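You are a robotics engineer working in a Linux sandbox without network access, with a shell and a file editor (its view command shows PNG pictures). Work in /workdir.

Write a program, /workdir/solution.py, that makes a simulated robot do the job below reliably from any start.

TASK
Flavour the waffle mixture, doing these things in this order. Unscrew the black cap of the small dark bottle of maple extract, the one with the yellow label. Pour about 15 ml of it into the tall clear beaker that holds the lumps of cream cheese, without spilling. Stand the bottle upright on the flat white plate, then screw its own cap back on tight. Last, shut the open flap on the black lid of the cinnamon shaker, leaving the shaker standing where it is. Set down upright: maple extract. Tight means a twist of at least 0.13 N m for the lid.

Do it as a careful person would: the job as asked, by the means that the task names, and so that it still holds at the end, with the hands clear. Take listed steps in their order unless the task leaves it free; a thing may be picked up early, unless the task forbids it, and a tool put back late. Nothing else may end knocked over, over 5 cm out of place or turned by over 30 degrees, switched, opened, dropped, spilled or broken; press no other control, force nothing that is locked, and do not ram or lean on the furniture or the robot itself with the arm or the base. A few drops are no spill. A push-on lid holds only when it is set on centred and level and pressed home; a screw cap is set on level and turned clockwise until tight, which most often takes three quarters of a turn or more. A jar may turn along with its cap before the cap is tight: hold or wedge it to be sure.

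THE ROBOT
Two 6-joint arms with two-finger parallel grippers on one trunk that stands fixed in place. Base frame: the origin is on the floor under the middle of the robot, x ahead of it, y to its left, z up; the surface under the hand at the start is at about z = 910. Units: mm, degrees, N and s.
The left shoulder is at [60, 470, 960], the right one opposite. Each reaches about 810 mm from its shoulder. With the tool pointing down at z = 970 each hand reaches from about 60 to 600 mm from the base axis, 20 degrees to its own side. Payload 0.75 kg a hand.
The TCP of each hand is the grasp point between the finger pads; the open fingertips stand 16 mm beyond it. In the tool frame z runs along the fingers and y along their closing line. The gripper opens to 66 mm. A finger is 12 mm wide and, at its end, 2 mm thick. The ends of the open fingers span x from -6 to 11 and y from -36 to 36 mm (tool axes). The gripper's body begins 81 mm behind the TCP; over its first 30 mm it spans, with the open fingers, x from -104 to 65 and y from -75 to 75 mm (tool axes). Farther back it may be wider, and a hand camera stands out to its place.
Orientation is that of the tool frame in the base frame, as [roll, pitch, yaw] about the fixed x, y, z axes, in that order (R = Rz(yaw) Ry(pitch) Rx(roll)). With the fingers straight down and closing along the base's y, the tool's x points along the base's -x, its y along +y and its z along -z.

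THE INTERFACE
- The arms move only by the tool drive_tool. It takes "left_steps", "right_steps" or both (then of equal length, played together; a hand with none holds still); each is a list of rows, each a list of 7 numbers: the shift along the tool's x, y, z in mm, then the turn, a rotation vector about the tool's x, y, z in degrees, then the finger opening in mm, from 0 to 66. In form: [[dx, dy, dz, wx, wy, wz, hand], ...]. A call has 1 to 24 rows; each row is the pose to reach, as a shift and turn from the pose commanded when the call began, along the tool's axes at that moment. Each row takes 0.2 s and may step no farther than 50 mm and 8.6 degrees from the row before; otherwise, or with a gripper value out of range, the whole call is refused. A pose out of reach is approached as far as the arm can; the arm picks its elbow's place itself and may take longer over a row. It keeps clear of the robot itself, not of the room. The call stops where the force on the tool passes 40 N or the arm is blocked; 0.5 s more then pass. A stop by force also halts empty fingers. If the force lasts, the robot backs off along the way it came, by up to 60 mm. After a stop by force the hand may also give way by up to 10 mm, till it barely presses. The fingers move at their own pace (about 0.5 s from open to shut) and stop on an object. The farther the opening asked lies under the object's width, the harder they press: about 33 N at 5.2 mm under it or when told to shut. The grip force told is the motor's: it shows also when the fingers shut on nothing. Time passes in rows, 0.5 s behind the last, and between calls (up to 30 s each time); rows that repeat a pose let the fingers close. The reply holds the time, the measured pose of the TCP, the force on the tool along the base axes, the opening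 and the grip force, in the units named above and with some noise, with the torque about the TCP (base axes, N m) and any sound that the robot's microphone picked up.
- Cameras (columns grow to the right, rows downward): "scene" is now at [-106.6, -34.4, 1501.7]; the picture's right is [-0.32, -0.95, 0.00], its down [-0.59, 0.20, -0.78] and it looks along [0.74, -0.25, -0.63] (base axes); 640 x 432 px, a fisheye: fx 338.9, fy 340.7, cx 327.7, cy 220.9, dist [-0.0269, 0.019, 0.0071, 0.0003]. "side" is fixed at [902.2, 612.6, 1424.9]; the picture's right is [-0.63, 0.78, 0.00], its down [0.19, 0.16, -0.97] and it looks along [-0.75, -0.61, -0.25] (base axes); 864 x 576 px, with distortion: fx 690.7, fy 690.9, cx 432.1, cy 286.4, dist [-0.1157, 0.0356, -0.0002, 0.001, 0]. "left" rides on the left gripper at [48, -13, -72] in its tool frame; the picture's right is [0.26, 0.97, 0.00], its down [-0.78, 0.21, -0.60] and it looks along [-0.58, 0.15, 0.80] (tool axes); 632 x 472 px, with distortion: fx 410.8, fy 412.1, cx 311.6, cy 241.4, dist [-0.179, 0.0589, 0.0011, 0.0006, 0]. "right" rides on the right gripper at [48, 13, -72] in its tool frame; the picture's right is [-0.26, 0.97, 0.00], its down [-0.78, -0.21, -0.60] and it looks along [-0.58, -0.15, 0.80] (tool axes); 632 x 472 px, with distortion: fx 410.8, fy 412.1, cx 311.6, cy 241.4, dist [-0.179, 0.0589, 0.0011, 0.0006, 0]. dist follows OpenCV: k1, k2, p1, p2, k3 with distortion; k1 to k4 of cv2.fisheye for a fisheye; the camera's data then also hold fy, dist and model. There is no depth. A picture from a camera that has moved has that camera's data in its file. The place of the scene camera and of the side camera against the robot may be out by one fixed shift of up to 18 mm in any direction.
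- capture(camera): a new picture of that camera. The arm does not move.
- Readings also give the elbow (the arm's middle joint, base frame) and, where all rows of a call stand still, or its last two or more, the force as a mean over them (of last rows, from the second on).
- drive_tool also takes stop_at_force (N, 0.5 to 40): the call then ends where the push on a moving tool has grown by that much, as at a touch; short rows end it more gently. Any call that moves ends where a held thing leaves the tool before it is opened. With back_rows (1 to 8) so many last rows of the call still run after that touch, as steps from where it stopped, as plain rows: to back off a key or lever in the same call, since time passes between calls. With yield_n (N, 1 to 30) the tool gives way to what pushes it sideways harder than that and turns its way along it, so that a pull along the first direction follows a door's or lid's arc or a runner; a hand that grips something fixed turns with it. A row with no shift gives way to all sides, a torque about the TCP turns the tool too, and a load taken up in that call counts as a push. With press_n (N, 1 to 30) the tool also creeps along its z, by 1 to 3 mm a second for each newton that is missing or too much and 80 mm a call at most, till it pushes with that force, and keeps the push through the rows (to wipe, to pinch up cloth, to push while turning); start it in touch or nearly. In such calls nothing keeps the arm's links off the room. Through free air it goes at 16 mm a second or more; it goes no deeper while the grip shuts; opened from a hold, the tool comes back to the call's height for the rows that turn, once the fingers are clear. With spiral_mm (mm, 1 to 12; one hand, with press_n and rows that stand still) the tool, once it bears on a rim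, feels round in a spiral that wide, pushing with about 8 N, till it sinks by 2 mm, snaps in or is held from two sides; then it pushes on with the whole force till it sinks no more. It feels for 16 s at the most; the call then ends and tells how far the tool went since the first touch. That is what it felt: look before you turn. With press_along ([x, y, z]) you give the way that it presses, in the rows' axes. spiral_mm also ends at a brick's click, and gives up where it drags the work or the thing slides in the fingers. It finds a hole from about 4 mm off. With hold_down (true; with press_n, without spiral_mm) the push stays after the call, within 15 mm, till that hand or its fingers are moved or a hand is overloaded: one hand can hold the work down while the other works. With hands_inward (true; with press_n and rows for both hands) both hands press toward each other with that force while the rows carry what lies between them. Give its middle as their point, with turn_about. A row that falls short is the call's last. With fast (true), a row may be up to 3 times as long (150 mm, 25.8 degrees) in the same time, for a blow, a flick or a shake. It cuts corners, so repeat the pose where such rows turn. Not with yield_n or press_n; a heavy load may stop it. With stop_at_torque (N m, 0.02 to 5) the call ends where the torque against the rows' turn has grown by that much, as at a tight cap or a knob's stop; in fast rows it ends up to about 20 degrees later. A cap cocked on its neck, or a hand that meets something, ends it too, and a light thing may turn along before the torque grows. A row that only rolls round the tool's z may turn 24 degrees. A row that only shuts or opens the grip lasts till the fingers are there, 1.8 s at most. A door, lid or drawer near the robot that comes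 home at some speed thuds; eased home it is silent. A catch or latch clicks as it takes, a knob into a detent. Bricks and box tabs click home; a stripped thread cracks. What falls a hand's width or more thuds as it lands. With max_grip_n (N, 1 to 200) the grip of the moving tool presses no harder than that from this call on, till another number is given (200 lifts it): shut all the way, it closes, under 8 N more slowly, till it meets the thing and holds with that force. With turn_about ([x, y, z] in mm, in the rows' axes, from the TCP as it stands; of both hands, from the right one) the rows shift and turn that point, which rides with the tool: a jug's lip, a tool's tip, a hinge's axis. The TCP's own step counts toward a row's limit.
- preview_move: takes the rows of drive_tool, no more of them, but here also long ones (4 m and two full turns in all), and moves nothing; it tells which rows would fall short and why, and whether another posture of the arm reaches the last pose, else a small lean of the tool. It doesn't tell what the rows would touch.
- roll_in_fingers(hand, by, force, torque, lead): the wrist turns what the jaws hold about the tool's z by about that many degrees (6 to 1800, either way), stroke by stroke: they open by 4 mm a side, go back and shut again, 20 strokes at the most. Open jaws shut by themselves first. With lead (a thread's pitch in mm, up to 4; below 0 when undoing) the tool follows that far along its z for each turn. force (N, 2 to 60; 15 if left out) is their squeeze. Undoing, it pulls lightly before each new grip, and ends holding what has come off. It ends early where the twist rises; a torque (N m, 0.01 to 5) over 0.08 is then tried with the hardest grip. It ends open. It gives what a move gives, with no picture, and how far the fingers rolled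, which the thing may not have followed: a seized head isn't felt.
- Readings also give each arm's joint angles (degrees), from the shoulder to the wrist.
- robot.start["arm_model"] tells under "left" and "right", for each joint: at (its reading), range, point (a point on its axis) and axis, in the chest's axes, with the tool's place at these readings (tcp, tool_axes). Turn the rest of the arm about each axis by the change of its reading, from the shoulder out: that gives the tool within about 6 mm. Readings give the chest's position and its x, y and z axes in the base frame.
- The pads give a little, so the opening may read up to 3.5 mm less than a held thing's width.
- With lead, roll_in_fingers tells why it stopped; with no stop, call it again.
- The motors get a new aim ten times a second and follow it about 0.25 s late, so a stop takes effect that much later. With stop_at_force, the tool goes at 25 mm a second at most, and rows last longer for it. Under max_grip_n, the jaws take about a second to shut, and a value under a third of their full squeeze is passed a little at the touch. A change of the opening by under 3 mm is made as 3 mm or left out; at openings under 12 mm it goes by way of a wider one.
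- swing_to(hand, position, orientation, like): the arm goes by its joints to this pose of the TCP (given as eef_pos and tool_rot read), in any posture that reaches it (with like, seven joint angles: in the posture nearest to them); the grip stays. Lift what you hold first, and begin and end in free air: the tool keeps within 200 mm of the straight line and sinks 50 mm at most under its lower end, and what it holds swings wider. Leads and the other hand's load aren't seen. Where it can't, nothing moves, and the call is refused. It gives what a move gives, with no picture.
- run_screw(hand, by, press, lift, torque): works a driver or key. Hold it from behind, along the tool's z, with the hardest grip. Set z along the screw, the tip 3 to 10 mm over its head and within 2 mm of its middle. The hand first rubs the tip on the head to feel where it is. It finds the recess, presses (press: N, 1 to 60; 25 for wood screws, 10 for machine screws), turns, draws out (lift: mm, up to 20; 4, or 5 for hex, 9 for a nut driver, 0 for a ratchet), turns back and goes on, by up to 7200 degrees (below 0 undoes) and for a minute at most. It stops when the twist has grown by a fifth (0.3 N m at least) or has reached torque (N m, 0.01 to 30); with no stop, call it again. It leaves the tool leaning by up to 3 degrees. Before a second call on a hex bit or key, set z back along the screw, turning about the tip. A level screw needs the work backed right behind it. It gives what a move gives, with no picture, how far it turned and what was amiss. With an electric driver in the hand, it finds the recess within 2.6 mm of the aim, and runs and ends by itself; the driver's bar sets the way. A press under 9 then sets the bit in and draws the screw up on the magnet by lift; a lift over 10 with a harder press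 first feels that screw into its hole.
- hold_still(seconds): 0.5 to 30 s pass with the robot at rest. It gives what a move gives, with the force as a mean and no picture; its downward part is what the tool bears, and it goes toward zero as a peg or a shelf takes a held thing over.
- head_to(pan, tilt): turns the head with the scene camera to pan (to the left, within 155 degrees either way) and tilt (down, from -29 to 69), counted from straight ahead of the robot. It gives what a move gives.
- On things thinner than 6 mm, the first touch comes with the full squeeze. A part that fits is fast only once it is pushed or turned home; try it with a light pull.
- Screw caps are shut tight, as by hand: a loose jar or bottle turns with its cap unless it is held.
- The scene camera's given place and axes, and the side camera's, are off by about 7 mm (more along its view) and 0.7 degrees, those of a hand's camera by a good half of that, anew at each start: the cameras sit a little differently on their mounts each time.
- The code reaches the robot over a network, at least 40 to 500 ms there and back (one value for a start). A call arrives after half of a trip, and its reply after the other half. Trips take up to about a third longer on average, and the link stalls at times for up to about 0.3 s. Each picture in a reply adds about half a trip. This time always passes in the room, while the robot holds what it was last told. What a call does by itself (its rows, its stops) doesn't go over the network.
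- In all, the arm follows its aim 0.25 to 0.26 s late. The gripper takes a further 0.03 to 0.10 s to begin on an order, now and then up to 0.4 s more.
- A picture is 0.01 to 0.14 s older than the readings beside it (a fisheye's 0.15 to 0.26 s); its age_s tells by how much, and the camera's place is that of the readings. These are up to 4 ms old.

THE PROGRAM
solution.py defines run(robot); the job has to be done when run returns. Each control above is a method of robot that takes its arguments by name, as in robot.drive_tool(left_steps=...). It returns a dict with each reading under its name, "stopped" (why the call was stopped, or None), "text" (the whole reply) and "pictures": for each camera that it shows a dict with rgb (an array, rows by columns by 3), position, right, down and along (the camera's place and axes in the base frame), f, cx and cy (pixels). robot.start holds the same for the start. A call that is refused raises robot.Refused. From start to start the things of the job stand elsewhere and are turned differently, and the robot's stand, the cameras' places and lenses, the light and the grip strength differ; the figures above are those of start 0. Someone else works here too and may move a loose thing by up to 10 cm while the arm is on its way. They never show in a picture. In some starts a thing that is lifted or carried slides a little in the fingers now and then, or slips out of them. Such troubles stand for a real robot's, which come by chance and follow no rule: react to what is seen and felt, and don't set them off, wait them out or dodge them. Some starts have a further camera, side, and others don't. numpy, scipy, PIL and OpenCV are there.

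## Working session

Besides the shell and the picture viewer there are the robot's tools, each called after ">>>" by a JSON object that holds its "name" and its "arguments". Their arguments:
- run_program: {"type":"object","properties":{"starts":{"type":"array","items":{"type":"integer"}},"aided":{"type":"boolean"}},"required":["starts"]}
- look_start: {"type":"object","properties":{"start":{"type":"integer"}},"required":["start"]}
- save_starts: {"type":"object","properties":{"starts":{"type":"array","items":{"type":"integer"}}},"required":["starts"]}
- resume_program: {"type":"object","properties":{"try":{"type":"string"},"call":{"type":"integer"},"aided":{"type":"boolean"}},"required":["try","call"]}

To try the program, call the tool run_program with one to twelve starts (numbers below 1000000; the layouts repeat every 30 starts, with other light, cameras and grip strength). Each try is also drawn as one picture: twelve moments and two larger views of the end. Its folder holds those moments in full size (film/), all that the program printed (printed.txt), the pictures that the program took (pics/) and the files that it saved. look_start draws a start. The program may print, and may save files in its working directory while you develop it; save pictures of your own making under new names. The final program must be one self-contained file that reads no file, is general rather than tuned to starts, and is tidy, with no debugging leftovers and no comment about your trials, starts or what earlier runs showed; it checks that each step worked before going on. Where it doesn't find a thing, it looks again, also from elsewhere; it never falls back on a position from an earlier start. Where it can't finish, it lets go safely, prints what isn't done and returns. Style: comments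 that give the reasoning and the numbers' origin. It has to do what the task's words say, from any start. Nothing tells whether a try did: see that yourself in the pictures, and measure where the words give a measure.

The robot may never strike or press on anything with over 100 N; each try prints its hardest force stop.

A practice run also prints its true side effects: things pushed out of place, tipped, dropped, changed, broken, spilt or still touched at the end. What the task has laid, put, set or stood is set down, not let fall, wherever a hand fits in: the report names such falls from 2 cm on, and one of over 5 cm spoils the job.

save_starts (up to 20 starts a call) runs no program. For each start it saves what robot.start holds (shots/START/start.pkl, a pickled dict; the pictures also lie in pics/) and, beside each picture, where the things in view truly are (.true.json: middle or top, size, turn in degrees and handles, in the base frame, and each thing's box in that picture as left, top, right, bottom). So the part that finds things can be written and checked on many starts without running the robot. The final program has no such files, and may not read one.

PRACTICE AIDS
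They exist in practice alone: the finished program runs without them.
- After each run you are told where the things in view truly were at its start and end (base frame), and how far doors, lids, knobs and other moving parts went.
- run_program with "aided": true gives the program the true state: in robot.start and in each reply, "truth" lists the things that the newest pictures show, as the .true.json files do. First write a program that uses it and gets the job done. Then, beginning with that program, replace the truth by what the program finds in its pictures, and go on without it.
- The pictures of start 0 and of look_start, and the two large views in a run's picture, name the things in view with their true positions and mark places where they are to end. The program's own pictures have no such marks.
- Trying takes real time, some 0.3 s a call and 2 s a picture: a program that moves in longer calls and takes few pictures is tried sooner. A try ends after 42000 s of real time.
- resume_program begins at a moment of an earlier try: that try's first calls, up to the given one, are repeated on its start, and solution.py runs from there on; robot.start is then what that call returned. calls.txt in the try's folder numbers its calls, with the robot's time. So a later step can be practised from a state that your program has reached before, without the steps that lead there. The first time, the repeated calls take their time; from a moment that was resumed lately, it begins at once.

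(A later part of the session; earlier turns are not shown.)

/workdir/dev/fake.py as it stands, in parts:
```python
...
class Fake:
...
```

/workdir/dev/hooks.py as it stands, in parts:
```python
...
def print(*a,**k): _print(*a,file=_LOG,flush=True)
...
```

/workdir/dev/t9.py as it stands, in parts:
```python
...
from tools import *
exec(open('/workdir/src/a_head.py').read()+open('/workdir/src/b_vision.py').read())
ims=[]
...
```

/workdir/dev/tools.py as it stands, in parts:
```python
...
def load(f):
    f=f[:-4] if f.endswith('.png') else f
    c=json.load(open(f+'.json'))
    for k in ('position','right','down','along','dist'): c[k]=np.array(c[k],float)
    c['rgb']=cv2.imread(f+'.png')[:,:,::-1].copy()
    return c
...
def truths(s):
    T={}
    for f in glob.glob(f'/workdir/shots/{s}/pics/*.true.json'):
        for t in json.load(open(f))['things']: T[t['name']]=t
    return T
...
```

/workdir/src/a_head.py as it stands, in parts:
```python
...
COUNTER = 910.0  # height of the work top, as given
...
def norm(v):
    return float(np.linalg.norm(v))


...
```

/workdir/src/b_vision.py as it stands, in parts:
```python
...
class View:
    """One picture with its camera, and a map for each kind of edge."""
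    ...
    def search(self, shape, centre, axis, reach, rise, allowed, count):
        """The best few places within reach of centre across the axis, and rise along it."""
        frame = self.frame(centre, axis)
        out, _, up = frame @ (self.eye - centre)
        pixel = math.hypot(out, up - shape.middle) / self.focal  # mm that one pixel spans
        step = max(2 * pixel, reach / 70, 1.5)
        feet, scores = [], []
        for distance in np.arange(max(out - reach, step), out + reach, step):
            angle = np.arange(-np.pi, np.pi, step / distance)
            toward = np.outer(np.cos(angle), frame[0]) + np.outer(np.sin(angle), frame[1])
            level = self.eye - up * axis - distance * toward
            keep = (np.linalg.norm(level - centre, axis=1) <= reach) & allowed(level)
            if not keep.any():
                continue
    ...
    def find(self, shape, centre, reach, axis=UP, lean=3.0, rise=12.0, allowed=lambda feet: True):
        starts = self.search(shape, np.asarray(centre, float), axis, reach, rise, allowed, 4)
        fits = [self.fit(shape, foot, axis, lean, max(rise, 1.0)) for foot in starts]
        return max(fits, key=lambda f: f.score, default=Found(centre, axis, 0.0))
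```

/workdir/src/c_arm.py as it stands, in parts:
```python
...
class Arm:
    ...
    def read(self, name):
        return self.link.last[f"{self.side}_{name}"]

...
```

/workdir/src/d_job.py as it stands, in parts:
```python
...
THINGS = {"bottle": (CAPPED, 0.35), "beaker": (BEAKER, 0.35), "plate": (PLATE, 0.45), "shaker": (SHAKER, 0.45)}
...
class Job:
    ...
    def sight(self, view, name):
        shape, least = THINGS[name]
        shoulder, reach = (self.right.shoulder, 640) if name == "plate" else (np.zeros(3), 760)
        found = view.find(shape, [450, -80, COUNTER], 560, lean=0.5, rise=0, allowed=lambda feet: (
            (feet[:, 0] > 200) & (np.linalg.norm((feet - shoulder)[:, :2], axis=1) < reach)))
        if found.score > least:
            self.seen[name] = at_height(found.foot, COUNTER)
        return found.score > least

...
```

```bash
cd /workdir; cat src/e_pour.py src/f_cap.py src/g_flap.py
```

```text
    # ---- pouring

    def pour_pose(self, rim, height):
        """The left hand beside a rim, where rolling it tips the bottle's mouth over the opening."""
        left = self.left
        azimuth = left.azimuth(rim + POUR_SIDE * heading(left.azimuth(rim) + 90))
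        beside = rim + POUR_SIDE * heading(azimuth + 90) - 6 * heading(azimuth)
        for pitch in (30, 25, 20):  # steeper keeps the gripper's body higher; flatter reaches farther
            if left.posture(beside + UP * HOVER + 30 * heading(azimuth), aim(azimuth, pitch), WRIST_DOWN) is not None:
                break
        return beside + UP * height, aim(azimuth, pitch)

    def line_up(self):
        """Bring the bottle over the rim. Each arm is up to 20 mm wrong about its own place, so the
        right hand's camera measures from bottle to beaker in one picture. Gives that camera's close
        view of the beaker's floor with the beaker, or None if the beaker is not where it was."""
        left, right = self.left, self.right
        self.survey("beaker")
        foot = self.place("beaker")
        tcp, axes = self.pour_pose(foot + UP * BEAKER_HEIGHT, HOVER)
        self.travel(left, tcp, axes, WRIST_DOWN, speed=120)
        axes = axes @ matrix(UP * READY_ROLL)
        left.go(tcp, axes, within=10)
        self.survey()
        if norm(self.place("beaker") - foot) > 20:
            return None
        azimuth = right.azimuth(foot)
        # The camera sits to one side, so this much aside it has the beaker between the fingers.
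        aside = 1.6 * right.eye[1] * heading(azimuth + 90)
        self.travel(right, at_height(foot - 200 * heading(azimuth) + aside, 1075), aim(azimuth, 48), self.home[right])
        for reach in (50, 15, 15, 15, 15, 15, 15):
            view, believed = right.look(), left.in_room(self.held)
            beaker = view.find(BEAKER, foot, reach, lean=2, rise=20)
            bottle = view.find(LABELLED, believed.foot, 45, believed.axis, lean=5, rise=30)
            if beaker.score < 0.4 or bottle.score < 0.25:
                return None
            foot = beaker.foot
            miss = self.pour_pose(beaker.point(BEAKER_HEIGHT), POUR_HEIGHT)[0] - bottle.point(BODY_GRIP)
            if norm(flat(miss)) < 6 and abs(miss[2]) < 4:
                break
            left.go(left.tcp + (flat(miss) if norm(flat(miss)) > 15 else miss), axes, within=2.5, speed=60)
        else:
            return None
        right.go(at_height(foot - 155 * heading(azimuth) + aside, COUNTER + 65), aim(azimuth, 52), within=8)
        self.link.call("hold_still", seconds=1)  # later pictures are compared with this one
        view = right.look()
        beaker = view.find(BEAKER, foot, 15, lean=2, rise=15)
        return (view, beaker) if beaker.score > 0.4 and norm(flat(beaker.foot - foot)) < 12 else None

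    def tilt(self):
        return math.degrees(math.acos(self.left.in_room(self.held).axis[2]))

    def tip(self, degrees):
        if not self.left.drive(self.left.order + self.left.rolled(degrees), turn=20, rest=2):
            raise Trouble("the left hand was stopped while it poured")

    def dose(self, view, beaker):
        """Tip the bottle bit by bit while the extract gathers under the cheese. How full the bottle
        is only decides when it begins to run. 15 ml stand 4 mm deep, too little to read against the
        cheese; but the pool closes over the floor, 66 mm wide, at about 13 ml, and a step gives 2."""
        wall = np.array([ring(34, height, range(-65, 66)) for height in np.arange(10, 34, 0.25)])
        wall = beaker.foot + wall @ view.frame(beaker.foot, beaker.axis)
        empty = view.at(view.light, wall)
        in_sight = np.isfinite(empty).all(0)
        if in_sight.mean() < 0.5:
            raise Trouble("cannot see the beaker's floor")

        def dark_band():
            """All along the front wall, how many mm have turned dark."""
            now = self.right.look()
            return 0.25 * (now.at(now.light, wall) < 0.55 * empty).sum(0)[in_sight]

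        self.tip(20)
        while (band := dark_band()).mean() < 0.3:
            if self.tilt() > 110:
                raise Trouble("nothing has reached the beaker")
            self.tip(3)
        onset = self.tilt()
        # The floor closes 6 to 9 degrees after the first drops; 12 would be 20 ml at the least.
        while np.percentile(band, 10) < 3 and self.tilt() < onset + 11:
            self.tip(2 if self.tilt() < onset + 3 and band.mean() < 2 else 1.2)
            band = dark_band()
        self.tip(1.2)
        return dark_band

    def pour(self):
        left, right = self.left, self.right
        left.go(left.tcp + 110 * UP, left.axes, within=10, speed=100)
        for _ in range(4):
            if sight := self.line_up():
                break
            left.go(at_height(left.tcp, COUNTER + BEAKER_HEIGHT + HOVER), left.axes, within=10, speed=60)
            self.go_home(right)
        else:
            raise Trouble("cannot line the bottle up with the beaker")
        ready = left.order
        try:
            dark_band = self.dose(*sight)
            self.link.call("hold_still", seconds=0.5)
        finally:
            left.drive(ready)
            left.go(left.tcp + UP * (HOVER - POUR_HEIGHT), left.axes @ matrix(UP * -READY_ROLL), within=10, speed=60)
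        if np.percentile(dark_band(), 25) < 3:
            raise Trouble("too little has reached the beaker")

    # ---- back to the right hand and onto the plate

    def hand_back(self):
        """Both arms return to the postures in which the cap came off; their errors are then the
        same, and only a slip of the bottle since has to be made up for."""
        left, right = self.left, self.right
        self.go_home(right)
        tcp, axes = left.forward(self.station[left])[:2]
        mouth = tcp + axes @ self.held_at_first.point(BOTTLE_HEIGHT)
        self.travel(left, tcp + 110 * UP, axes, WRIST_UP, speed=120)
        for _ in range(3):
            self.look_at_held()
            level = between(left.axes @ self.held.axis, axes @ self.held_at_first.axis) @ left.axes
            left.go(mouth - level @ self.held.point(BOTTLE_HEIGHT), level, within=2, speed=80)
            neck, down = right.forward(self.station[right])[:2]
            # The cap had risen by 2 mm, and the pads' middle lies 2 mm along the tool's x.
            neck = (neck + left.in_room(self.held).point(BOTTLE_HEIGHT) - mouth
                    + UP * (NECK_GRIP - self.grip_height - 2) - 2 * down[:, 0])
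            self.travel(right, neck + 65 * UP, down, self.station[right], [(*neck[:2], 40, neck[2])])
            right.go(neck, down, within=1.5, speed=60)
            right.set_fingers(0)
            if right.holds(NECK_WIDTH):
                break
            self.withdraw(65)
        else:
            raise Trouble("the right hand cannot take the bottle back")
        self.hang(right.in_room(Found(np.array([2, 0, NECK_GRIP]), -UP, 1.0)))
        self.release_left()

    def release_left(self):
        left = self.left
        left.set_fingers(OPEN)
        left.go(left.tcp - 100 * left.axes[:, 2], left.axes, within=10, speed=80)
        left.swing(np.r_[left.joints[0], self.home[left][1:]])
        self.go_home(left)

    def plate_spot(self, foot):
        """The plate's middle; if that is at the end of the hand's reach, a nearer part of its floor."""
        inward = flat(self.right.shoulder - foot)
        return at_height(foot + unit(inward) * np.clip(norm(inward) - 490, 0, 25), COUNTER + PLATE_FLOOR)

    def look_at_plate(self):
        self.survey("plate")
        foot = self.place("plate")
        if norm(flat(foot - self.right.tcp)) < 60:
            rim = self.right.look().find(PLATE_RIM, foot, 30, lean=1, rise=10)
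            foot = rim.foot if rim.score > 0.35 else foot
        return self.plate_spot(foot)

    def stand_on_plate(self):
        self.stood = self.set_down(self.plate_spot(self.place("plate")), self.look_at_plate)
        self.withdraw(50)

    # ---- the cap goes back on

    def seek(self, name, shape, near, height, roll, also):
        """Find a thing from above with the right hand's camera, all round if it has been moved."""
        arm = self.right
        for reach, turn in ((25, roll), (130, 0), (130, 120), (130, -120)):
            axes = self.down(near, turn)
            rise = next((h for h in range(60, 0, -10) if reach > 25
                         and arm.posture(near + UP * (height + h), axes) is not None), 0)
            self.travel(arm, near + UP * (height + rise), axes, also=also, speed=120)
            found = arm.look().find(shape, near, reach, lean=2, rise=12)
            if found.score > 0.3:
                return found
        raise Trouble(f"cannot find the {name} again")

    def bottle_in_way(self):
        return [(*self.stood[:2], BOTTLE_RADIUS, self.stood[2] + CAPPED_HEIGHT)]

    def pick_cap(self):
        """Two grips, a quarter turn apart, slide the cap onto the axis that the wrist rolls about."""
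        arm = self.right
        for _ in range(4):
            cap = self.seek("cap", CAP, self.cap, 90, 0, self.bottle_in_way())
            self.cap = at_height(cap.foot, self.cap[2])
            if norm(flat(cap.foot - arm.tcp)) > 25:
                continue
            axes = self.down(cap.foot)
            arm.go(cap.foot + 45 * UP, axes, within=2, speed=80)
            cap = arm.look().find(CAP, cap.foot, 10, lean=1, rise=6)
            if cap.score < 0.3:
                continue
            arm.go(cap.foot + UP * CAP_GRIP, axes, within=1.2, speed=40)
            arm.set_fingers(0)
            if arm.holds(CAP_WIDTH):
                arm.set_fingers(CAP_WIDTH + 10)
                arm.roll_to(arm.order[5] - 90)
                arm.set_fingers(0)
            if arm.holds(CAP_WIDTH):
                self.hang_cap(arm.tcp[2] - cap.foot[2])
                with contextlib.suppress(Slipped):
                    arm.go(arm.tcp + 20 * UP, arm.axes, within=10, speed=50)
                    arm.go(arm.tcp + 50 * UP, arm.axes, within=10, speed=80)
                    return arm.check_hold(CAP_WIDTH)
            arm.set_fingers(OPEN)
        raise Trouble("cannot pick the cap up")

    def find_mouth(self):
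        """With the cap hovering over it. Two views half a turn apart cancel the camera's own error."""
        arm, height = self.right, BOTTLE_HEIGHT + self.hanging.foot[2] + 22
        for _ in range(4):
            bottle = self.seek("bottle", UNCAPPED, self.stood, height, UNWOUND + 180, self.bottle_in_way())
            self.stood = at_height(arm.plumb(bottle).foot, self.stood[2])
            if norm(flat(self.stood - arm.tcp)) < 25:
                break
        arm.go(self.stood + UP * height, self.down(self.stood, UNWOUND + 180), within=1.5, speed=60)
        views = [arm.look().find(UNCAPPED, self.stood, 10)]
        arm.roll_to(UNWOUND)
        views.append(arm.look().find(UNCAPPED, self.stood, 10))
        mouths = [view.point(BOTTLE_HEIGHT) for view in views]
        if min(view.score for view in views) < 0.25 or norm(mouths[0] - mouths[1]) > 8:
            return None
        bottle = Found(np.mean([view.foot for view in views], 0), unit(views[0].axis + views[1].axis), 1.0)
        return arm.plumb(bottle).point(BOTTLE_HEIGHT)

    def set_cap_on(self):
        """The cap has little over a millimetre of play. Where it lands on the lip, it is lifted and
        tried beside; it is on when it has sunk over the neck, which it does by 9 to 12 mm."""
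        arm = self.right
        for _ in range(3):
            if (mouth := self.find_mouth()) is None:
                continue
            axes, cap = self.down(mouth, UNWOUND), self.hanging.foot
            outward = flat(mouth - arm.shoulder)
            drift = outward * (mouth[2] + cap[2] - arm.shoulder[2]) / norm(outward) ** 2  # per mm that it sinks
            for nudge in [0 * UP] + [1.5 * heading(angle) for angle in (0, 180, 60, 240, 120, 300)]:
                arm.go(mouth + 16 * UP - axes @ cap, axes, within=3, speed=40)
                arm.sink_to(mouth[2] + cap[2] + 5)
                over = arm.tcp[2] - cap[2] - mouth[2]
                for _ in range(2):
                    arm.trim(mouth + nudge + over * (UP - drift) - arm.axes @ cap, axes, 0.4)
                arm.lower(over + 16, by_shoulder=True)
                if mouth[2] - arm.in_room(self.hanging).foot[2] > 5:
                    return
            arm.go(mouth + 25 * UP - axes @ cap, axes, within=5, speed=40)
        raise Trouble("the cap does not go onto the neck")

    def screw_tight(self):
        """The left hand seldom reaches the plate. Pressed onto it with over 30 N, the bottle slips
        only at about 0.2 N m, so a cap that takes it along, for a while, is tight."""
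        arm = self.right
        for stroke in range(4):
            resting, twists = arm.order, []
            for _ in range(3 if stroke else 0):
                arm.bear_down(PRESS)
            while arm.order[5] < WOUND - 1 and not (tight := len(twists) > 3 and np.mean(twists[-4:]) > 0.11):
                if arm.bear_down(PRESS if stroke else 12, min(41.25, WOUND - arm.order[5])) and stroke:
                    twists.append(arm.read("wrist_torque")[2])
            arm.drive(np.r_[resting[:5], arm.joints[5]], speed=40)
            arm.set_fingers(CAP_WIDTH + 12)
            if tight:
                return
            arm.roll_to(UNWOUND)
            arm.set_fingers(0)
        raise Trouble("the cap does not tighten")

    def cap_bottle(self):
        arm = self.right
        self.pick_cap()
        self.set_cap_on()
        self.screw_tight()
        self.withdraw(45)
        if arm.look().find(CAPPED, self.stood, 25).score < 0.25:
            raise Trouble("the capped bottle does not stand where it should")
        self.go_home(arm, self.bottle_in_way())

    # ---- the shaker

    def flap_axes(self, lid):
        """The steepest way for the left hand to look at the lid and reach all over it."""
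        arm = self.left
        for pitch in (90, 80, 70, 60, 50, 40):
            axes = aim(arm.azimuth(lid), pitch)
            places = (lid + axes @ [25, 0, -100], lid + 65 * UP + 30 * heading(arm.azimuth(lid)) - 16 * axes[:, 2])
            postures = [arm.posture(tcp, axes, self.home[arm]) for tcp in places]
            if all(joints is not None and joints[2] > 32 for joints in postures):
                return axes
        raise Trouble("the left hand cannot reach the shaker")

    def look_at_lid(self):
        """The lid's middle, the way to its open half, how plainly that shows, and the tool's axes.
        The open half is a brown sieve; the rest is black."""
        arm = self.left
        for _ in range(4):
            self.survey("shaker")
            foot = self.place("shaker")
            for reach in (50, 15):
                axes = self.flap_axes(foot + UP * SHAKER_HEIGHT)
                self.travel(arm, foot + UP * SHAKER_HEIGHT + axes @ [25, 0, -100], axes, self.home[arm])
                view = arm.look()
                shaker = view.find(SHAKER, foot, reach, rise=20)
                if shaker.score < 0.25:
                    break
                angles = np.arange(0, 360, 10)
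                r, g, _ = view.at(view.rgb, shaker.point(SHAKER_HEIGHT - 2)
                                  + np.array([ring(radius, 0, angles) for radius in range(10, 25, 2)])).T
                brown = np.nan_to_num((r - g) / (r + g + 0.1)).mean(1) @ [heading(a) for a in angles] / len(angles)
                shaker = arm.plumb(shaker)
                foot = shaker.point(SHAKER_HEIGHT) - UP * SHAKER_HEIGHT
            else:
                return shaker.point(SHAKER_HEIGHT), unit(brown), norm(brown), axes
            self.go_home(arm)
        raise Trouble("the left hand cannot see the shaker")

    def shut_flap(self):
        """The flap is hinged across the lid's middle. The shut fingers come down behind it, fold it
        over and press near its edge, which is still over the shaker's foot, till it clicks."""
        arm = self.left
        for edge in (22, 25, 19):
            lid, forward, _, axes = self.look_at_lid()
            arm.set_fingers(0)
            for ahead, height in ((-22, 52), (-22, 22), (edge, 22)):
                arm.go(lid + ahead * forward + UP * height - axes @ FINGERTIP, axes, within=2.5, speed=50)
            self.link.heard.clear()
            arm.lower(32)
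            for force in (10, 18, 26, 32, 32):
                if "click" in self.link.heard or not arm.bear_down(force):
                    break
            arm.go(lid + edge * forward + UP * 60 - axes @ FINGERTIP, axes, within=10, speed=60)
            arm.set_fingers(OPEN)
            if "click" in self.link.heard:
                return self.go_home(arm)
        raise Trouble("the flap does not click shut")
```

```bash
cd /workdir; cat dev/build.py dev/hooks.py dev/x4.py dev/x3.py dev/mont.py; ls dev; ls runs/027_start0 runs/027_start0/pics
```

```text
# usage: build.py step,step,... [run:step to resume after] [extra.py]
import sys,glob,base64,pickle
src=''.join(open(f).read() for f in sorted(glob.glob('/workdir/src/[a-z]_*.py')))
if len(sys.argv)<2: open('/workdir/solution.py','w').write(src); print('final',src.count('\n')); sys.exit()
state=''; extra=''; verbose=False; watch=False
for a in sys.argv[2:]:
    if a.endswith('.py'): extra+=open(a).read()
    elif a=='-v': verbose=True
    elif a=='-w': watch=True
    else:
        r,s=a.split(':'); f=glob.glob(f'/workdir/runs/{r}*/state_{s}.pkl')[0]; b=open(f,'rb').read(); state=base64.b64encode(b).decode(); print('resume',f.split('/')[3],'call',pickle.loads(b)['n'])
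open('/workdir/solution.py','w').write(src+open('/workdir/dev/hooks.py').read()+f'\nVERBOSE={verbose}\nWATCH={watch}\nPLAN={sys.argv[1].split(",")!r}\nSTATE={state!r}\n'+extra)

# ======== development harness
import pickle, base64, time as _time, traceback
np.set_printoptions(precision=1,suppress=True,linewidth=200)
_LOG=open('log.txt','w'); _print=print
def print(*a,**k): _print(*a,file=_LOG,flush=True)
DEV=dict(n=0,truth={},pic=None)
_call=Link.call
def _c(self,name,**kw):
    r=_call(self,name,**kw); DEV['n']+=1
    if 'clock' in r: DEV['t']=r['clock']
    for t in r.get('truth',[]) or []: DEV['truth'][t['name']]=t
    if r.get('stopped'): print('   STOP',DEV['n'],r['stopped'])
    for l in r['text'].split('\n'):
        if name!='capture' and not l.startswith(('left_','right_','clock','chest','head')) and l.strip() and 'joints allow' not in l: print('    >',DEV['n'],l[:200])
    if name=='capture': DEV['pic']=(DEV['n'],kw['camera'])
    if 'clock' in r: CALLS.append((DEV['n'],name,{k:v for k,v in r.items() if k not in('pictures','text','truth')}))
    return r
CALLS=[]
Link.call=_c
SHAPES={id(v):k for k,v in list(globals().items()) if isinstance(v,Shape)}
FINDS=[]
_find=View.find
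def _f(self,shape,centre,reach,*a,**k):
    f=_find(self,shape,centre,reach,*a,**k)
    FINDS.append((DEV['pic'],SHAPES.get(id(shape)),np.array(centre),f.foot,f.axis,f.score))
    if DEV['pic'][1]!='scene' or VERBOSE: print('   find',DEV['pic'],SHAPES.get(id(shape)),'%.2f'%f.score,f.foot,'d',f.foot-centre,'lean',f.axis[:2]*57.3)
    return f
View.find=_f
def tru(*names):
    T=DEV['truth']; out=[]
    for n in names or ('maple extract bottle','lid'):
        if n in T: out.append('%s %s y%s t%s'%(n[:6],T[n]['centre'],T[n].get('yaw'),T[n].get('tilt')))
    if 'lid' in T and 'maple extract bottle' in T: out.append('rel %d'%((T['lid']['yaw']-T['maple extract bottle']['yaw']+180)%360-180))
    return ' | '.join(out)
def show(a,tag=''): print('  ',tag,DEV['n'],a.side,a.tcp,'q',a.joints,'lead',a.order-a.joints,'gap',a.gap,'F',a.read('force'),'T',a.read('wrist_torque')[2])
_sf=Arm.set_fingers
def _s(self,o): _sf(self,o); show(self,'fingers %d'%o)
Arm.set_fingers=_s
_bd=Arm.bear_down
def _b(self,f,roll=0.):
    r=_bd(self,f,roll)
    if WATCH: self.link.look('scene')
    print('   bear',DEV['n'],f,'F',self.read('force'),'T',self.read('wrist_torque')[2],self.tcp,'q6 %.0f'%self.joints[5],'lean',self.axes[:2,2]*57.3,tru('maple extract bottle') if WATCH else ''); return r
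Arm.bear_down=_b
_lo=Arm.lower
def _l(self,*a,**k):
    t=self.tcp
    if WATCH: self.link.look('scene'); print('      before',tru())
    r=_lo(self,*a,**k)
    if WATCH: self.link.look('scene')
    print('   lower',DEV['n'],r,t,'by',self.tcp-t,tru() if WATCH else ''); return r
Arm.lower=_l
def freeze(job):
    def enc(v):
        if isinstance(v,Arm): return ('@arm',v.side)
        if isinstance(v,Found): return ('@found',v.foot,v.axis,v.score)
        if isinstance(v,dict): return {enc(k):enc(x) for k,x in v.items()}
        return v
    return dict(job={k:enc(v) for k,v in job.__dict__.items() if k not in('link','left','right')},
        arms={a.side:{k:enc(v) for k,v in a.__dict__.items() if k!='link'} for a in (job.left,job.right)},last={k:v for k,v in job.link.last.items() if k not in('pictures','truth')},n=DEV['n'])
def thaw(robot,st):
    job=Job.__new__(Job); job.link=Link(robot)
    if 'clock' not in robot.start: job.link.last=st['last']
    def dec(v):
        if isinstance(v,tuple) and len(v) and isinstance(v[0],str) and v[0]=='@arm': return getattr(job,v[1])
        if isinstance(v,tuple) and len(v) and isinstance(v[0],str) and v[0]=='@found': return Found(*v[1:])
        if isinstance(v,dict): return {dec(k):dec(x) for k,x in v.items()}
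        return v
    for s,d in st['arms'].items():
        a=Arm.__new__(Arm); a.__dict__.update({k:dec(v) for k,v in d.items()}); a.link=job.link; setattr(job,s,a)
    job.__dict__.update({k:dec(v) for k,v in st['job'].items()}); DEV['n']=st['n']
    return job
def run(robot):
    job=thaw(robot,pickle.loads(base64.b64decode(STATE))) if STATE else Job(robot)
    try:
        for name in PLAN:
            t=_time.time()
            (getattr(job,name) if hasattr(job,name) else lambda: globals()[name](job))()
            print('==',name,'call',DEV['n'],'t',DEV.get('t'),'real %d'%(_time.time()-t),tru())
            pickle.dump(freeze(job),open('state_%s.pkl'%name,'wb'))
    except Exception:
        print("FAIL",name,[(f.name,f.lineno) for f in traceback.extract_tb(__import__("sys").exc_info()[2])][1:],traceback.format_exc().split("\n")[-2]); _print(traceback.format_exc()[-80:]); show(job.left); show(job.right)
        for c in ('scene','left','right'): job.link.look(c)
    pickle.dump((CALLS,FINDS),open('log.pkl','wb'))
def finish(job):
    job.withdraw(45); job.right.look().find(CAPPED,job.stood,25); job.go_home(job.right,job.bottle_in_way())
def capshot(job):
    a=job.right; v=a.look(); b=a.in_room(job.hanging); f=a.in_hand(v.find(CAP,b.foot-4*UP,5,lean=3,rise=10)); print('cap in hand',f.foot,f.axis*57.3,'believed',job.hanging.foot,tru())
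def lineup(job):
    left=job.left
    job.held=left.in_hand(left.look().find(LABELLED,left.tcp+left.axes[:,0]*BODY_GRIP,10,-left.axes[:,0],lean=5))
    v,b=job.line_up(); job.beaker=b; print(tru('mixing beaker','maple extract bottle')); show(left); show(job.right)
def x3(job):
    left,right=job.left,job.right
    v=right.look(); b=job.beaker; print('ref',DEV['n'])
    H=np.arange(10,100,.25); P=np.array([ring(34,h,np.arange(-65,66,1.)) for h in H])@v.frame(b.foot,b.axis)+b.foot
    ref=v.at(v.light,P)
    def meas(tag):
        v=right.look(); d=v.at(v.light,P)<.55*ref; th=d[H<34].sum(0)*.25
        print(tag,DEV['n'],'t',DEV['t'],'tilt %.1f'%job.tilt(),'specks %.3f'%d.mean(),np.percentile(th,[10,25,50,75]),'%.1f'%th.mean())
        return d.mean(),np.percentile(th,10)
    q=left.order; left.drive(q+left.rolled(17),turn=20); after=0
    for k in range(60):
        s,p=meas('step')
        after+=p>3 or after>0
        if after>AFTER: break
        left.drive(left.order+left.rolled(3 if s<.003 else 1.2),rest=2)
    left.drive(q,turn=40); meas('up'); job.link.call('hold_still',seconds=3); meas('settled'); print(tru())
def dump(job):
    left=job.left
    if left.tcp[0]>250:
        left.go(left.tcp+UP*35,left.axes,within=10); left.roll_to(0)
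        left.travel(left.needed(left.forward(job.station[left])[0]+UP*110,left.forward(job.station[left])[1],WRIST_UP),[CLUTTER,*job.tall_things()])
    left.drive(left.order+left.rolled(160),turn=40); job.link.call('hold_still',seconds=8)
AFTER=2
import sys; sys.path.insert(0,'/workdir/dev')
from tools import *
run=sys.argv[1]
run=lastrun(int(run)) if run.startswith('-') else glob.glob(f'/workdir/runs/{int(run):03d}_*')[0]
cam=sys.argv[2] if len(sys.argv)>2 else '*'
cols=int(sys.argv[3]) if len(sys.argv)>3 else 3
sc=float(sys.argv[4]) if len(sys.argv)>4 else .7
fs=pics(run,cam)
if len(sys.argv)>5: fs=eval('fs['+sys.argv[5]+']') if ':' in sys.argv[5] else [f for f in fs if int(os.path.basename(f).split('_')[0]) in eval('['+sys.argv[5]+']')]
ims=[]
for f in fs:
    im=load(f)['rgb']; s=sc*632/im.shape[1]
    ims.append(label(cv2.resize(im,None,fx=s,fy=s,interpolation=cv2.INTER_AREA if s<1 else cv2.INTER_CUBIC),os.path.basename(f)[:-4]))
montage(ims,cols,'/workdir/m1.png'); print(run,len(fs))
build.py
common.py
e1.py
e10.py
e11.py
e12.py
e13.py
e2.py
e3.py
e4.py
e5.py
e6.py
e7.py
e8.py
e9.py
fake.py
fit0.py
hooks.py
kin0.py
lib0.py
link0.py
mont.py
t1.py
t10.py
t11.py
t12.py
t13.py
t14.py
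t15.py
t16.py
t17.py
t18.py
t19.py
t2.py
t20.py
t21.py
t22.py
t23.py
t3.py
t4.py
t5.py
t6.py
t7.py
t8.py
t9.py
tools.py
x1.py
x2.py
x3.py
x4.py
runs/027_start0:
calls.txt
film
film.png
log.pkl
log.txt
pics
printed.txt
solution.py

runs/027_start0/pics:
000_left.json
000_left.png
000_right.json
000_right.png
000_scene.json
000_scene.png
000_side.json
000_side.png
003_scene.json
003_scene.png
004_scene.json
004_scene.png
007_scene.json
007_scene.png
008_right.json
008_right.png
011_scene.json
011_scene.png
012_right.json
012_right.png
015_right.json
015_right.png
017_right.json
017_right.png
022_right.json
022_right.png
030_scene.json
030_scene.png
032_scene.json
032_scene.png
047_scene.json
047_scene.png
052_scene.json
052_scene.png
056_scene.json
056_scene.png
059_scene.json
059_scene.png
062_scene.json
062_scene.png
063_scene.json
063_scene.png
064_left.json
064_left.png
065_right.json
065_right.png
```

```bash
cd /workdir; python3 dev/mont.py 27 scene 3 0.9 '3,30,32,47,52,56'; cat dev/tools.py dev/fake.py; cat runs/027_start0/calls.txt | head -70 | cut -c1-150
```

```text
/workdir/runs/027_start0 6
import json,glob,os,cv2,numpy as np,pickle
def load(f):
    f=f[:-4] if f.endswith('.png') else f
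    c=json.load(open(f+'.json'))
    for k in ('position','right','down','along','dist'): c[k]=np.array(c[k],float)
    c['rgb']=cv2.imread(f+'.png')[:,:,::-1].copy()
    return c
def proj(c,P):
    P=np.atleast_2d(P)-c['position']; x,y,z=P@c['right'],P@c['down'],P@c['along']
    k=c['dist']
    if c['model']=='fisheye':
        r=np.hypot(x,y); t=np.arctan2(r,z); d=t*(1+k[0]*t**2+k[1]*t**4+k[2]*t**6+k[3]*t**8)/np.maximum(r,1e-9); a,b=x*d,y*d
    else:
        x,y=x/z,y/z; r=x*x+y*y; g=1+k[0]*r+k[1]*r*r+k[4]*r**3
        a=x*g+2*k[2]*x*y+k[3]*(r+2*x*x); b=y*g+k[2]*(r+2*y*y)+2*k[3]*x*y
    return np.stack([c['f']*a+c['cx'],c['fy']*b+c['cy']],-1)
def circle(c,r,n=48):
    t=np.linspace(0,2*np.pi,n); return np.array(c)+r*np.stack([np.cos(t),np.sin(t),0*t],1)
def draw(im,uv,col=(0,255,0),s=1):
    for p in uv:
        if np.all(np.abs(p)<5000): cv2.circle(im,(int(round((p[0]+.5)*s-.5)),int(round((p[1]+.5)*s-.5))),1 if s>1 else 0,col,-1)
def montage(ims,cols,out='m1.png',scale=1):
    ims=[cv2.resize(i,None,fx=scale,fy=scale,interpolation=cv2.INTER_AREA if scale<1 else cv2.INTER_CUBIC) if scale!=1 else i for i in ims]
    H=max(i.shape[0] for i in ims); W=max(i.shape[1] for i in ims)
    rows=(len(ims)+cols-1)//cols; M=np.zeros((rows*H,cols*W,3),np.uint8)
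    for k,i in enumerate(ims): M[k//cols*H:k//cols*H+i.shape[0],k%cols*W:k%cols*W+i.shape[1]]=i
    cv2.imwrite(out,M[:,:,::-1])
def lastrun(k=-1): return sorted(glob.glob('/workdir/runs/*'),key=lambda p:int(os.path.basename(p).split('_')[0]))[k]
def pics(run,cam='*'): return [f for f in sorted(glob.glob(f'{run}/pics/*_{cam}.png'),key=lambda p:int(os.path.basename(p).split('_')[0])) if not os.path.basename(f).startswith('000')]
def label(im,t):
    im=im.copy(); cv2.putText(im,str(t),(4,16),0,.55,(0,0,0),3); cv2.putText(im,str(t),(4,16),0,.55,(255,255,0),1); return im
def truths(s):
    T={}
    for f in glob.glob(f'/workdir/shots/{s}/pics/*.true.json'):
        for t in json.load(open(f))['things']: T[t['name']]=t
    return T
def crop(im,m,hw,size,hh=None):
    hh=hh or hw; s=size/2/hw; o=np.array(m)-[hw,hh]
    return cv2.warpAffine(im,np.array([[s,0,(.5-o[0])*s-.5],[0,s,(.5-o[1])*s-.5]]),(size,int(size*hh/hw)),flags=cv2.INTER_CUBIC),o,s
def overlay(v,shape,f,size=500,gamma=1,dots=True,pad=10):
    fr=v.frame(f.foot,f.axis); X,N,K=shape.outline(*(fr@(v.eye-f.foot))[::2]); uv,n=v.lay(f.foot+X@fr,N@fr)
    st=v.edges(uv,n,K,1.6); u=np.clip(uv,[-50,-50],[700,520])
    m=(u.max(0)+u.min(0))/2; hw=np.ptp(u,axis=0).max()/2+pad
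    im,o,s=crop(((np.asarray(v.camera['rgb'])/255.)**gamma*255).astype(np.uint8),m,hw,size)
    if dots:
        draw(im,(uv-o)[st>.4],(0,255,0),max(s,1.01)); draw(im,(uv-o)[st<=.4],(255,0,0),max(s,1.01)); draw(im,(uv-o)[np.isnan(st)],(0,100,255),max(s,1.01))
    return label(im,'%.2f'%f.score)
def handpose(c,side):
    # tool pose from the camera's nominal mounting
    s=1 if side=='right' else -1
    A=np.array([[-.26*s,.966,0],[-.776,-.208*s,-.596],[-.576,-.154*s,.803]]); U,_,V=np.linalg.svd(A); A=U@V
    R=np.array([c['right'],c['down'],c['along']]).T@A
    return c['position']-R@np.array([48,13*s,-72.]),R
import sys,pickle; sys.path.insert(0,'/workdir/dev')
from tools import *
import glob as _g
def source(): return ''.join(open(f).read() for f in sorted(_g.glob('/workdir/src/[a-z]_*.py')))
exec(source())
np.set_printoptions(precision=1,suppress=True,linewidth=200)
class Fake:
    def __init__(s,n): s.start=pickle.load(open(f'/workdir/shots/{n}/start.pkl','rb'))
def shots(run,side):
    """(call number, View, tcp, axes, gap) of each hand picture that a find used"""
    run=_g.glob(f'/workdir/runs/{run}*')[0]; C,F=pickle.load(open(run+'/log.pkl','rb'))
    for f in pics(run,side):
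        c=load(f); p0,R0=handpose(c,side)
        def pose(r): return np.array(r[side+'_eef_pos']),Rotation.from_euler('xyz',r[side+'_tool_rot'],degrees=True).as_matrix(),r[side+'_finger_gap']
        ns=sorted({x[0][0] for x in F if x[0][1]==side})
        cand=[(n,pose([r for m,_,r in C if m<n][-1])) for n in ns if any(m<n for m,_,_ in C)]
        n,(p,R,g)=min(cand,key=lambda x:norm(x[1][0]-p0)+100*norm(x[1][1]-R0))
        if norm(p-p0)<5: yield n,View(c),p,R,g,f
1 1.6 s head_to
2 2.8 s hold_still
3 3.0 s capture
4 6.3 s capture
5 13.9 s drive_tool
6 14.1 s capture
7 15.2 s capture
8 21.7 s drive_tool
9 21.9 s capture
10 22.8 s capture
11 28.1 s drive_tool
12 28.3 s capture
13 30.7 s drive_tool
14 30.9 s capture
15 33.0 s drive_tool
16 33.9 s drive_tool
17 35.0 s drive_tool
18 35.2 s capture
19 37.8 s drive_tool
20 38.8 s drive_tool
21 40.9 s drive_tool
22 46.5 s drive_tool
23 48.1 s drive_tool
24 48.4 s capture
25 53.0 s drive_tool
26 53.2 s capture
27 54.3 s drive_tool
28 55.2 s drive_tool
29 56.1 s drive_tool
30 57.0 s drive_tool
31 57.9 s drive_tool
32 58.9 s drive_tool
33 59.7 s drive_tool
34 60.6 s drive_tool
35 61.7 s drive_tool
36 62.7 s drive_tool
37 63.6 s drive_tool
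38 64.5 s drive_tool
39 64.7 s capture
40 66.2 s drive_tool
41 68.3 s drive_tool
42 69.9 s drive_tool
43 70.1 s capture
44 74.0 s head_to
45 75.2 s hold_still
46 75.4 s capture
47 77.5 s head_to
48 78.7 s hold_still
49 78.9 s capture
50 81.3 s head_to
51 82.5 s hold_still
52 82.7 s capture
53 83.7 s capture
54 84.2 s capture
55 84.6 s capture
```

View /workdir/m1.png

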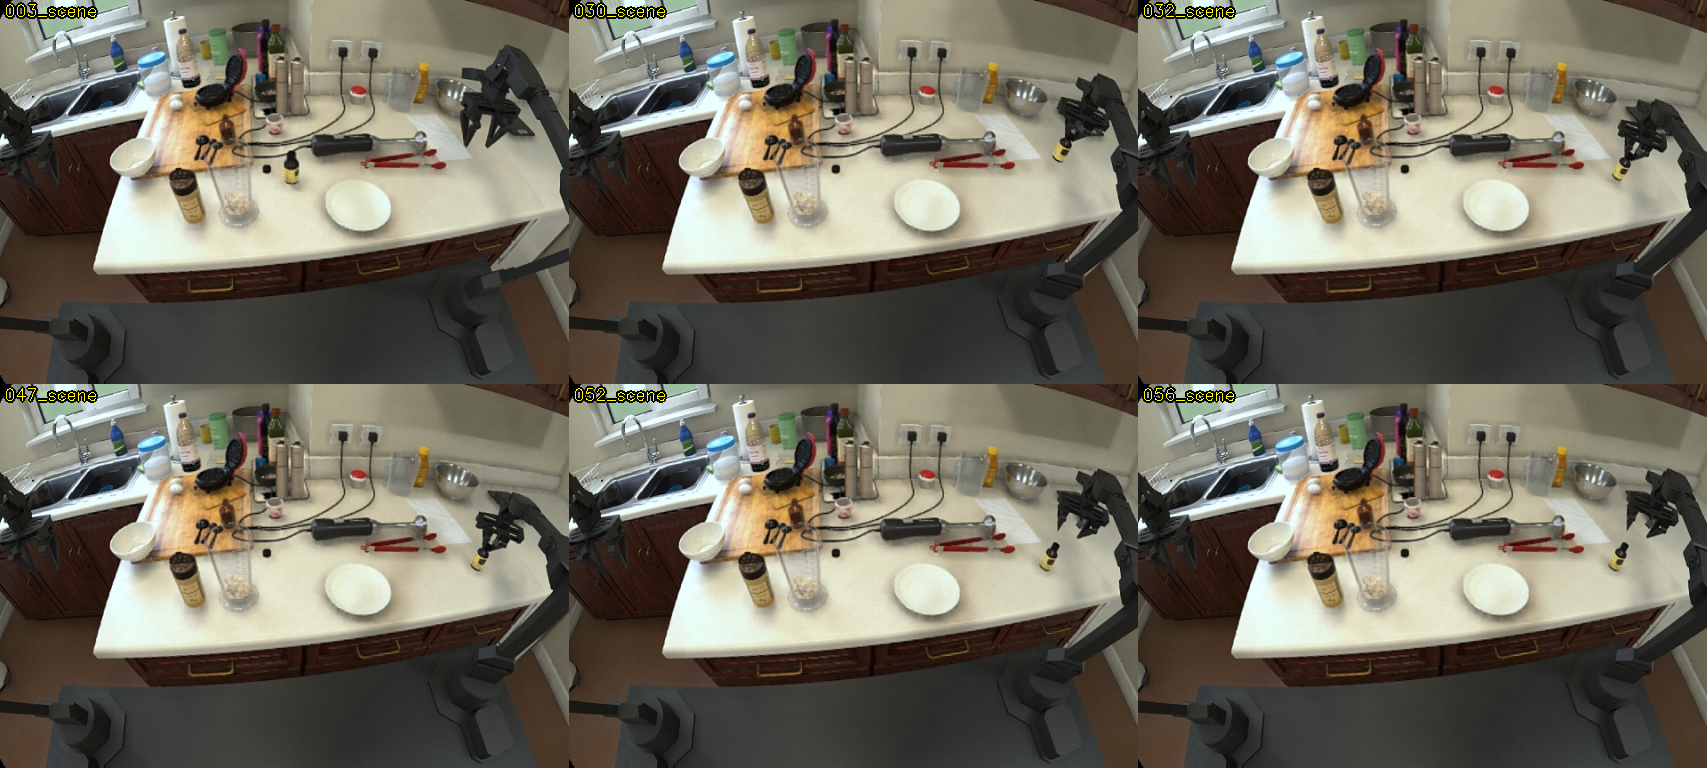

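```bash
cd /workdir; python3 - <<'E'
import re
s=open('src/d_job.py').read()
old=s[s.index("        shoulder, reach = (self.right"):s.index("        if found.score > least:")]
new='''
        def allowed(feet):
            """Within the arms' reach; this leaves out the white bowl and the bottles by the wall."""
            by_right_hand = np.linalg.norm((feet - self.right.shoulder)[:, :2], axis=1) < 640
            ahead = np.linalg.norm(feet[:, :2], axis=1) < 760
            return (feet[:, 0] > 200) & (by_right_hand | (ahead & (name != "plate")))

        found = view.find(shape, [450, -180, COUNTER], 680, lean=0.5, rise=0, allowed=allowed)
'''
s=s.replace(old,new)
open('src/d_job.py','w').write(s)
s=open('src/b_vision.py').read()
s=s.replace("reach / 70, 1.5","reach / 85, 1.5")
open('src/b_vision.py','w').write(s)
E
cat > dev/t24.py <<'E'
exec(open('/workdir/dev/fake.py').read())
import time
j=Job(Fake(0))
for n in ('003','052','056','059','062'):
    v=View(load(f'/workdir/runs/027_start0/pics/{n}_scene.png')); t=time.time()
    print(n,[(k,j.sight(v,k),j.seen.get(k)) for k in THINGS],time.time()-t)
N=dict(bottle='maple extract bottle',beaker='mixing beaker',plate='dinner plate',shaker='cinnamon shaker')
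for s in range(20):
    f=Fake(s); j=Job(f); T=truths(s); v=View(f.start['pictures']['scene'])
    if s==0: print(list(T))
    out=[]
    for k in THINGS:
        ok=j.sight(v,k); t=[x for n,x in T.items() if {'bottle':'maple','beaker':'beaker','plate':'plate','shaker':'cinnamon'}[k] in n]
        out.append('%s %s %s'%(k,ok,(j.seen[k][:2]-t[0]['centre'][:2]) if ok and t else None))
    print(s,out)
E
python3 dev/t24.py
```

```text
003 [('bottle', True, array([482.2, -97.7, 910. ])), ('beaker', True, array([385.7,  50.6, 910. ])), ('plate', True, array([ 354.9, -250.2,  910. ])), ('shaker', True, array([393.1, 165.4, 910. ]))] 3.290431261062622
052 [('bottle', True, array([ 395.9, -677. ,  910. ])), ('beaker', True, array([386. ,  50.7, 910. ])), ('plate', True, array([ 354.8, -250.3,  910. ])), ('shaker', True, array([393.1, 165.3, 910. ]))] 5.794612646102905
056 [('bottle', True, array([ 396.1, -677.2,  910. ])), ('beaker', True, array([385.9,  50.6, 910. ])), ('plate', True, array([ 354.8, -250.3,  910. ])), ('shaker', True, array([393.1, 165.3, 910. ]))] 3.166201591491699
059 [('bottle', True, array([ 395.7, -672.2,  910. ])), ('beaker', True, array([387.6,  53.4, 910. ])), ('plate', True, array([ 356.3, -247.2,  910. ])), ('shaker', True, array([395.2, 168. , 910. ]))] 3.249528646469116
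062 [('bottle', True, array([ 394.2, -678.1,  910. ])), ('beaker', True, array([382.7,  49.7, 910. ])), ('plate', True, array([ 352.8, -251.8,  910. ])), ('shaker', True, array([389.8, 164.2, 910. ]))] 3.5251989364624023
['maple extract bottle', 'mixing beaker', 'side plate', 'cinnamon shaker flap', 'tongs', 'cinnamon shaker cap', 'cereal bowl', 'cinnamon shaker', 'stick blender', 'blender button', 'cream cheese slice']
0 ['bottle True [  8.6 -18.6]', 'beaker True [  9.4 -13. ]', 'plate True [  3.9 -18.2]', 'shaker True [ 12.  -14.8]']
1 ['bottle True [-24.3  -3.3]', 'beaker True [-23.8  -4.5]', 'plate True [-21.4   3.7]', 'shaker True [-19.3  -7.8]']
2 ['bottle True [ -5.  -12.7]', 'beaker True [ -4.3 -14.2]', 'plate True [ -5.6 -18.3]', 'shaker True [ 1.4 -6.5]']
3 ['bottle True [-31.2   4.7]', 'beaker True [-32.3   0.3]', 'plate True [-29.8  13.5]', 'shaker True [-22.2  -1.9]']
4 ['bottle True [20.3  0.8]', 'beaker True [36.9  0.8]', 'plate True [21.5  1.4]', 'shaker True [20.8  5.8]']
5 ['bottle True [-18.1  10.4]', 'beaker True [-22.2   5.4]', 'plate True [-14.6  17. ]', 'shaker True [-14.6   1.4]']
6 ['bottle True [-14.5   3.2]', 'beaker True [-8.5 -7.7]', 'plate True [-13.1  12.4]', 'shaker True [-17.6 -15.9]']
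7 ['bottle True [-18.1   5.4]', 'beaker True [-15.6  -0.4]', 'plate True [-18.    6.7]', 'shaker True [-14.6   1.9]']
8 ['bottle True [-4.8  0.6]', 'beaker True [-4.6  4.6]', 'plate True [-5.   4.8]', 'shaker True [-0.7 -2.2]']
9 ['bottle True [ 6.3 16.6]', 'beaker True [ 6.5 15.1]', 'plate True [11.5 15.5]', 'shaker True [ 5.9 14.9]']
10 ['bottle True [ -7.4 -15.6]', 'beaker True [-10.6 -17. ]', 'plate True [-11.4 -15. ]', 'shaker True [ -1.2 -17.2]']
11 ['bottle True [-1.8  3.7]', 'beaker True [-1.  -1.5]', 'plate True [-0.1  4.4]', 'shaker True [2.1 3.4]']
12 ['bottle True [-11.5  -2.7]', 'beaker True [-11.   -7.6]', 'plate True [-9. -1.]', 'shaker True [-6.6 -6.4]']
13 ['bottle True [-10.2   1.6]', 'beaker True [-11.9   1.6]', 'plate True [-10.2   6. ]', 'shaker True [-11.   -8.3]']
14 ['bottle True [-17.8   6.6]', 'beaker True [-9.6  6.5]', 'plate True [-18.6  11.9]', 'shaker True [-9.9  0.7]']
15 ['bottle True [-7.8  5.1]', 'beaker True [-1.9  2.9]', 'plate True [-8.8  6.5]', 'shaker True [-0.1  3.8]']
16 ['bottle True [-20.7   1.3]', 'beaker True [-21.8  -4.3]', 'plate True [-14.9   0. ]', 'shaker True [-23.5  -1. ]']
17 ['bottle True [-5.   2.5]', 'beaker True [-1.6  2.4]', 'plate True [-6.2  6.1]', 'shaker True [-2.8  0.5]']
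18 ['bottle True [ 3.7 10. ]', 'beaker True [ 2.8 15.4]', 'plate True [7.3 7.5]', 'shaker True [ 5.8 13.1]']
19 ['bottle True [-7.7  5.4]', 'beaker True [-10.9   3.8]', 'plate True [-4.3 13.4]', 'shaker True [-7.5  5.2]']
```

```bash
cd /workdir; python3 dev/build.py fetch_bottle,hand_to_left,unscrew,park_cap,hand_back,stand_on_plate,pick_cap,capshot,set_cap_on,screw_tight,finish,shut_flap -w dev/x4.py
```

```text
(no output)
```

>>> {"name": "run_program", "arguments": {"starts": [0], "aided": true}}

```text
start 0: the program ran to its end; ended at 300 s after 189 calls; force stops 0; side effects: extract/cap is still touched; picture: runs/028_start0/film.png
truly, at the start (base frame, mm): maple extract bottle middle [473.0, -79.0, 955.0], turned -17.0 degrees; mixing beaker middle [375.0, 64.0, 1005.0], turned -117.0 degrees; side plate middle [350.0, -232.0, 920.0], turned 100.0 degrees; cinnamon shaker flap middle [379.0, 180.0, 1055.0], turned to 88.0 degrees (shut 0.0, open 110.0); tongs middle [514.0, -431.0, 925.0], turned -90.0 degrees; cinnamon shaker cap middle [380.0, 180.0, 1029.0], turned -90.0 degrees; cereal bowl middle [564.0, 377.0, 962.0], turned -90.0 degrees; cinnamon shaker middle [380.0, 180.0, 972.0], turned -90.0 degrees; stick blender middle [575.0, -341.0, 940.0], turned -90.0 degrees; blender button middle [575.0, -232.0, 969.0], slid to -0.0 (shut 0.0, open 3.0); cream cheese slice middle [363.0, 70.0, 971.0]
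truly, at the end (base frame, mm): maple extract bottle middle [348.0, -231.0, 963.0], turned 15.0 degrees; mixing beaker middle [375.0, 64.0, 1005.0], turned -117.0 degrees; side plate middle [350.0, -232.0, 920.0], turned 100.0 degrees; cinnamon shaker flap middle [379.0, 180.0, 1055.0], turned to 88.0 degrees (shut 0.0, open 110.0); lid middle [350.0, -229.0, 1005.0], turned 49.0 degrees; blender button middle [575.0, -232.0, 969.0], slid to -0.0 (shut 0.0, open 3.0); stick blender middle [575.0, -341.0, 940.0], turned -90.0 degrees; tongs middle [514.0, -431.0, 925.0], turned -90.0 degrees; left gadget drawer middle [447.0, -293.0, 758.0], slid to 0.0 (shut 0.0, open 360.0); sweetener bottle cap middle [518.0, -15.0, 917.0], turned -90.0 degrees; cream cheese slice middle [363.0, 70.0, 971.0]; cream cheese lump middle [377.0, 67.0, 939.0]; cinnamon shaker cap middle [380.0, 180.0, 1029.0], turned -90.0 degrees; cereal bowl middle [564.0, 377.0, 962.0], turned -90.0 degrees; blender cord middle [695.0, -213.0, 931.0]; cinnamon shaker middle [380.0, 180.0, 972.0], turned -90.0 degrees
truly, parts that move: cinnamon shaker flap turns from 0 (shut) to 110 (open) degrees: 88 at the start, 88 to 88 on the way, 88 at the end; blender button slides from 0 (shut) to 3 (open) mm: -0 at the start, -0 to -0 on the way, -0 at the end; left gadget drawer slides from 0 (shut) to 360 (open) mm: 0 at the start, 0 to 0 on the way, 0 at the end; right gadget drawer slides from 0 (shut) to 360 (open) mm: 0 at the start, 0 to 0 on the way, 0 at the end; cutlery drawer slides from 0 (shut) to 360 (open) mm: 0 at the start, 0 to 0 on the way, 0 at the end
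used(got["refused"])
Refused: row 1 steps farther than a row can; nothing moved
```

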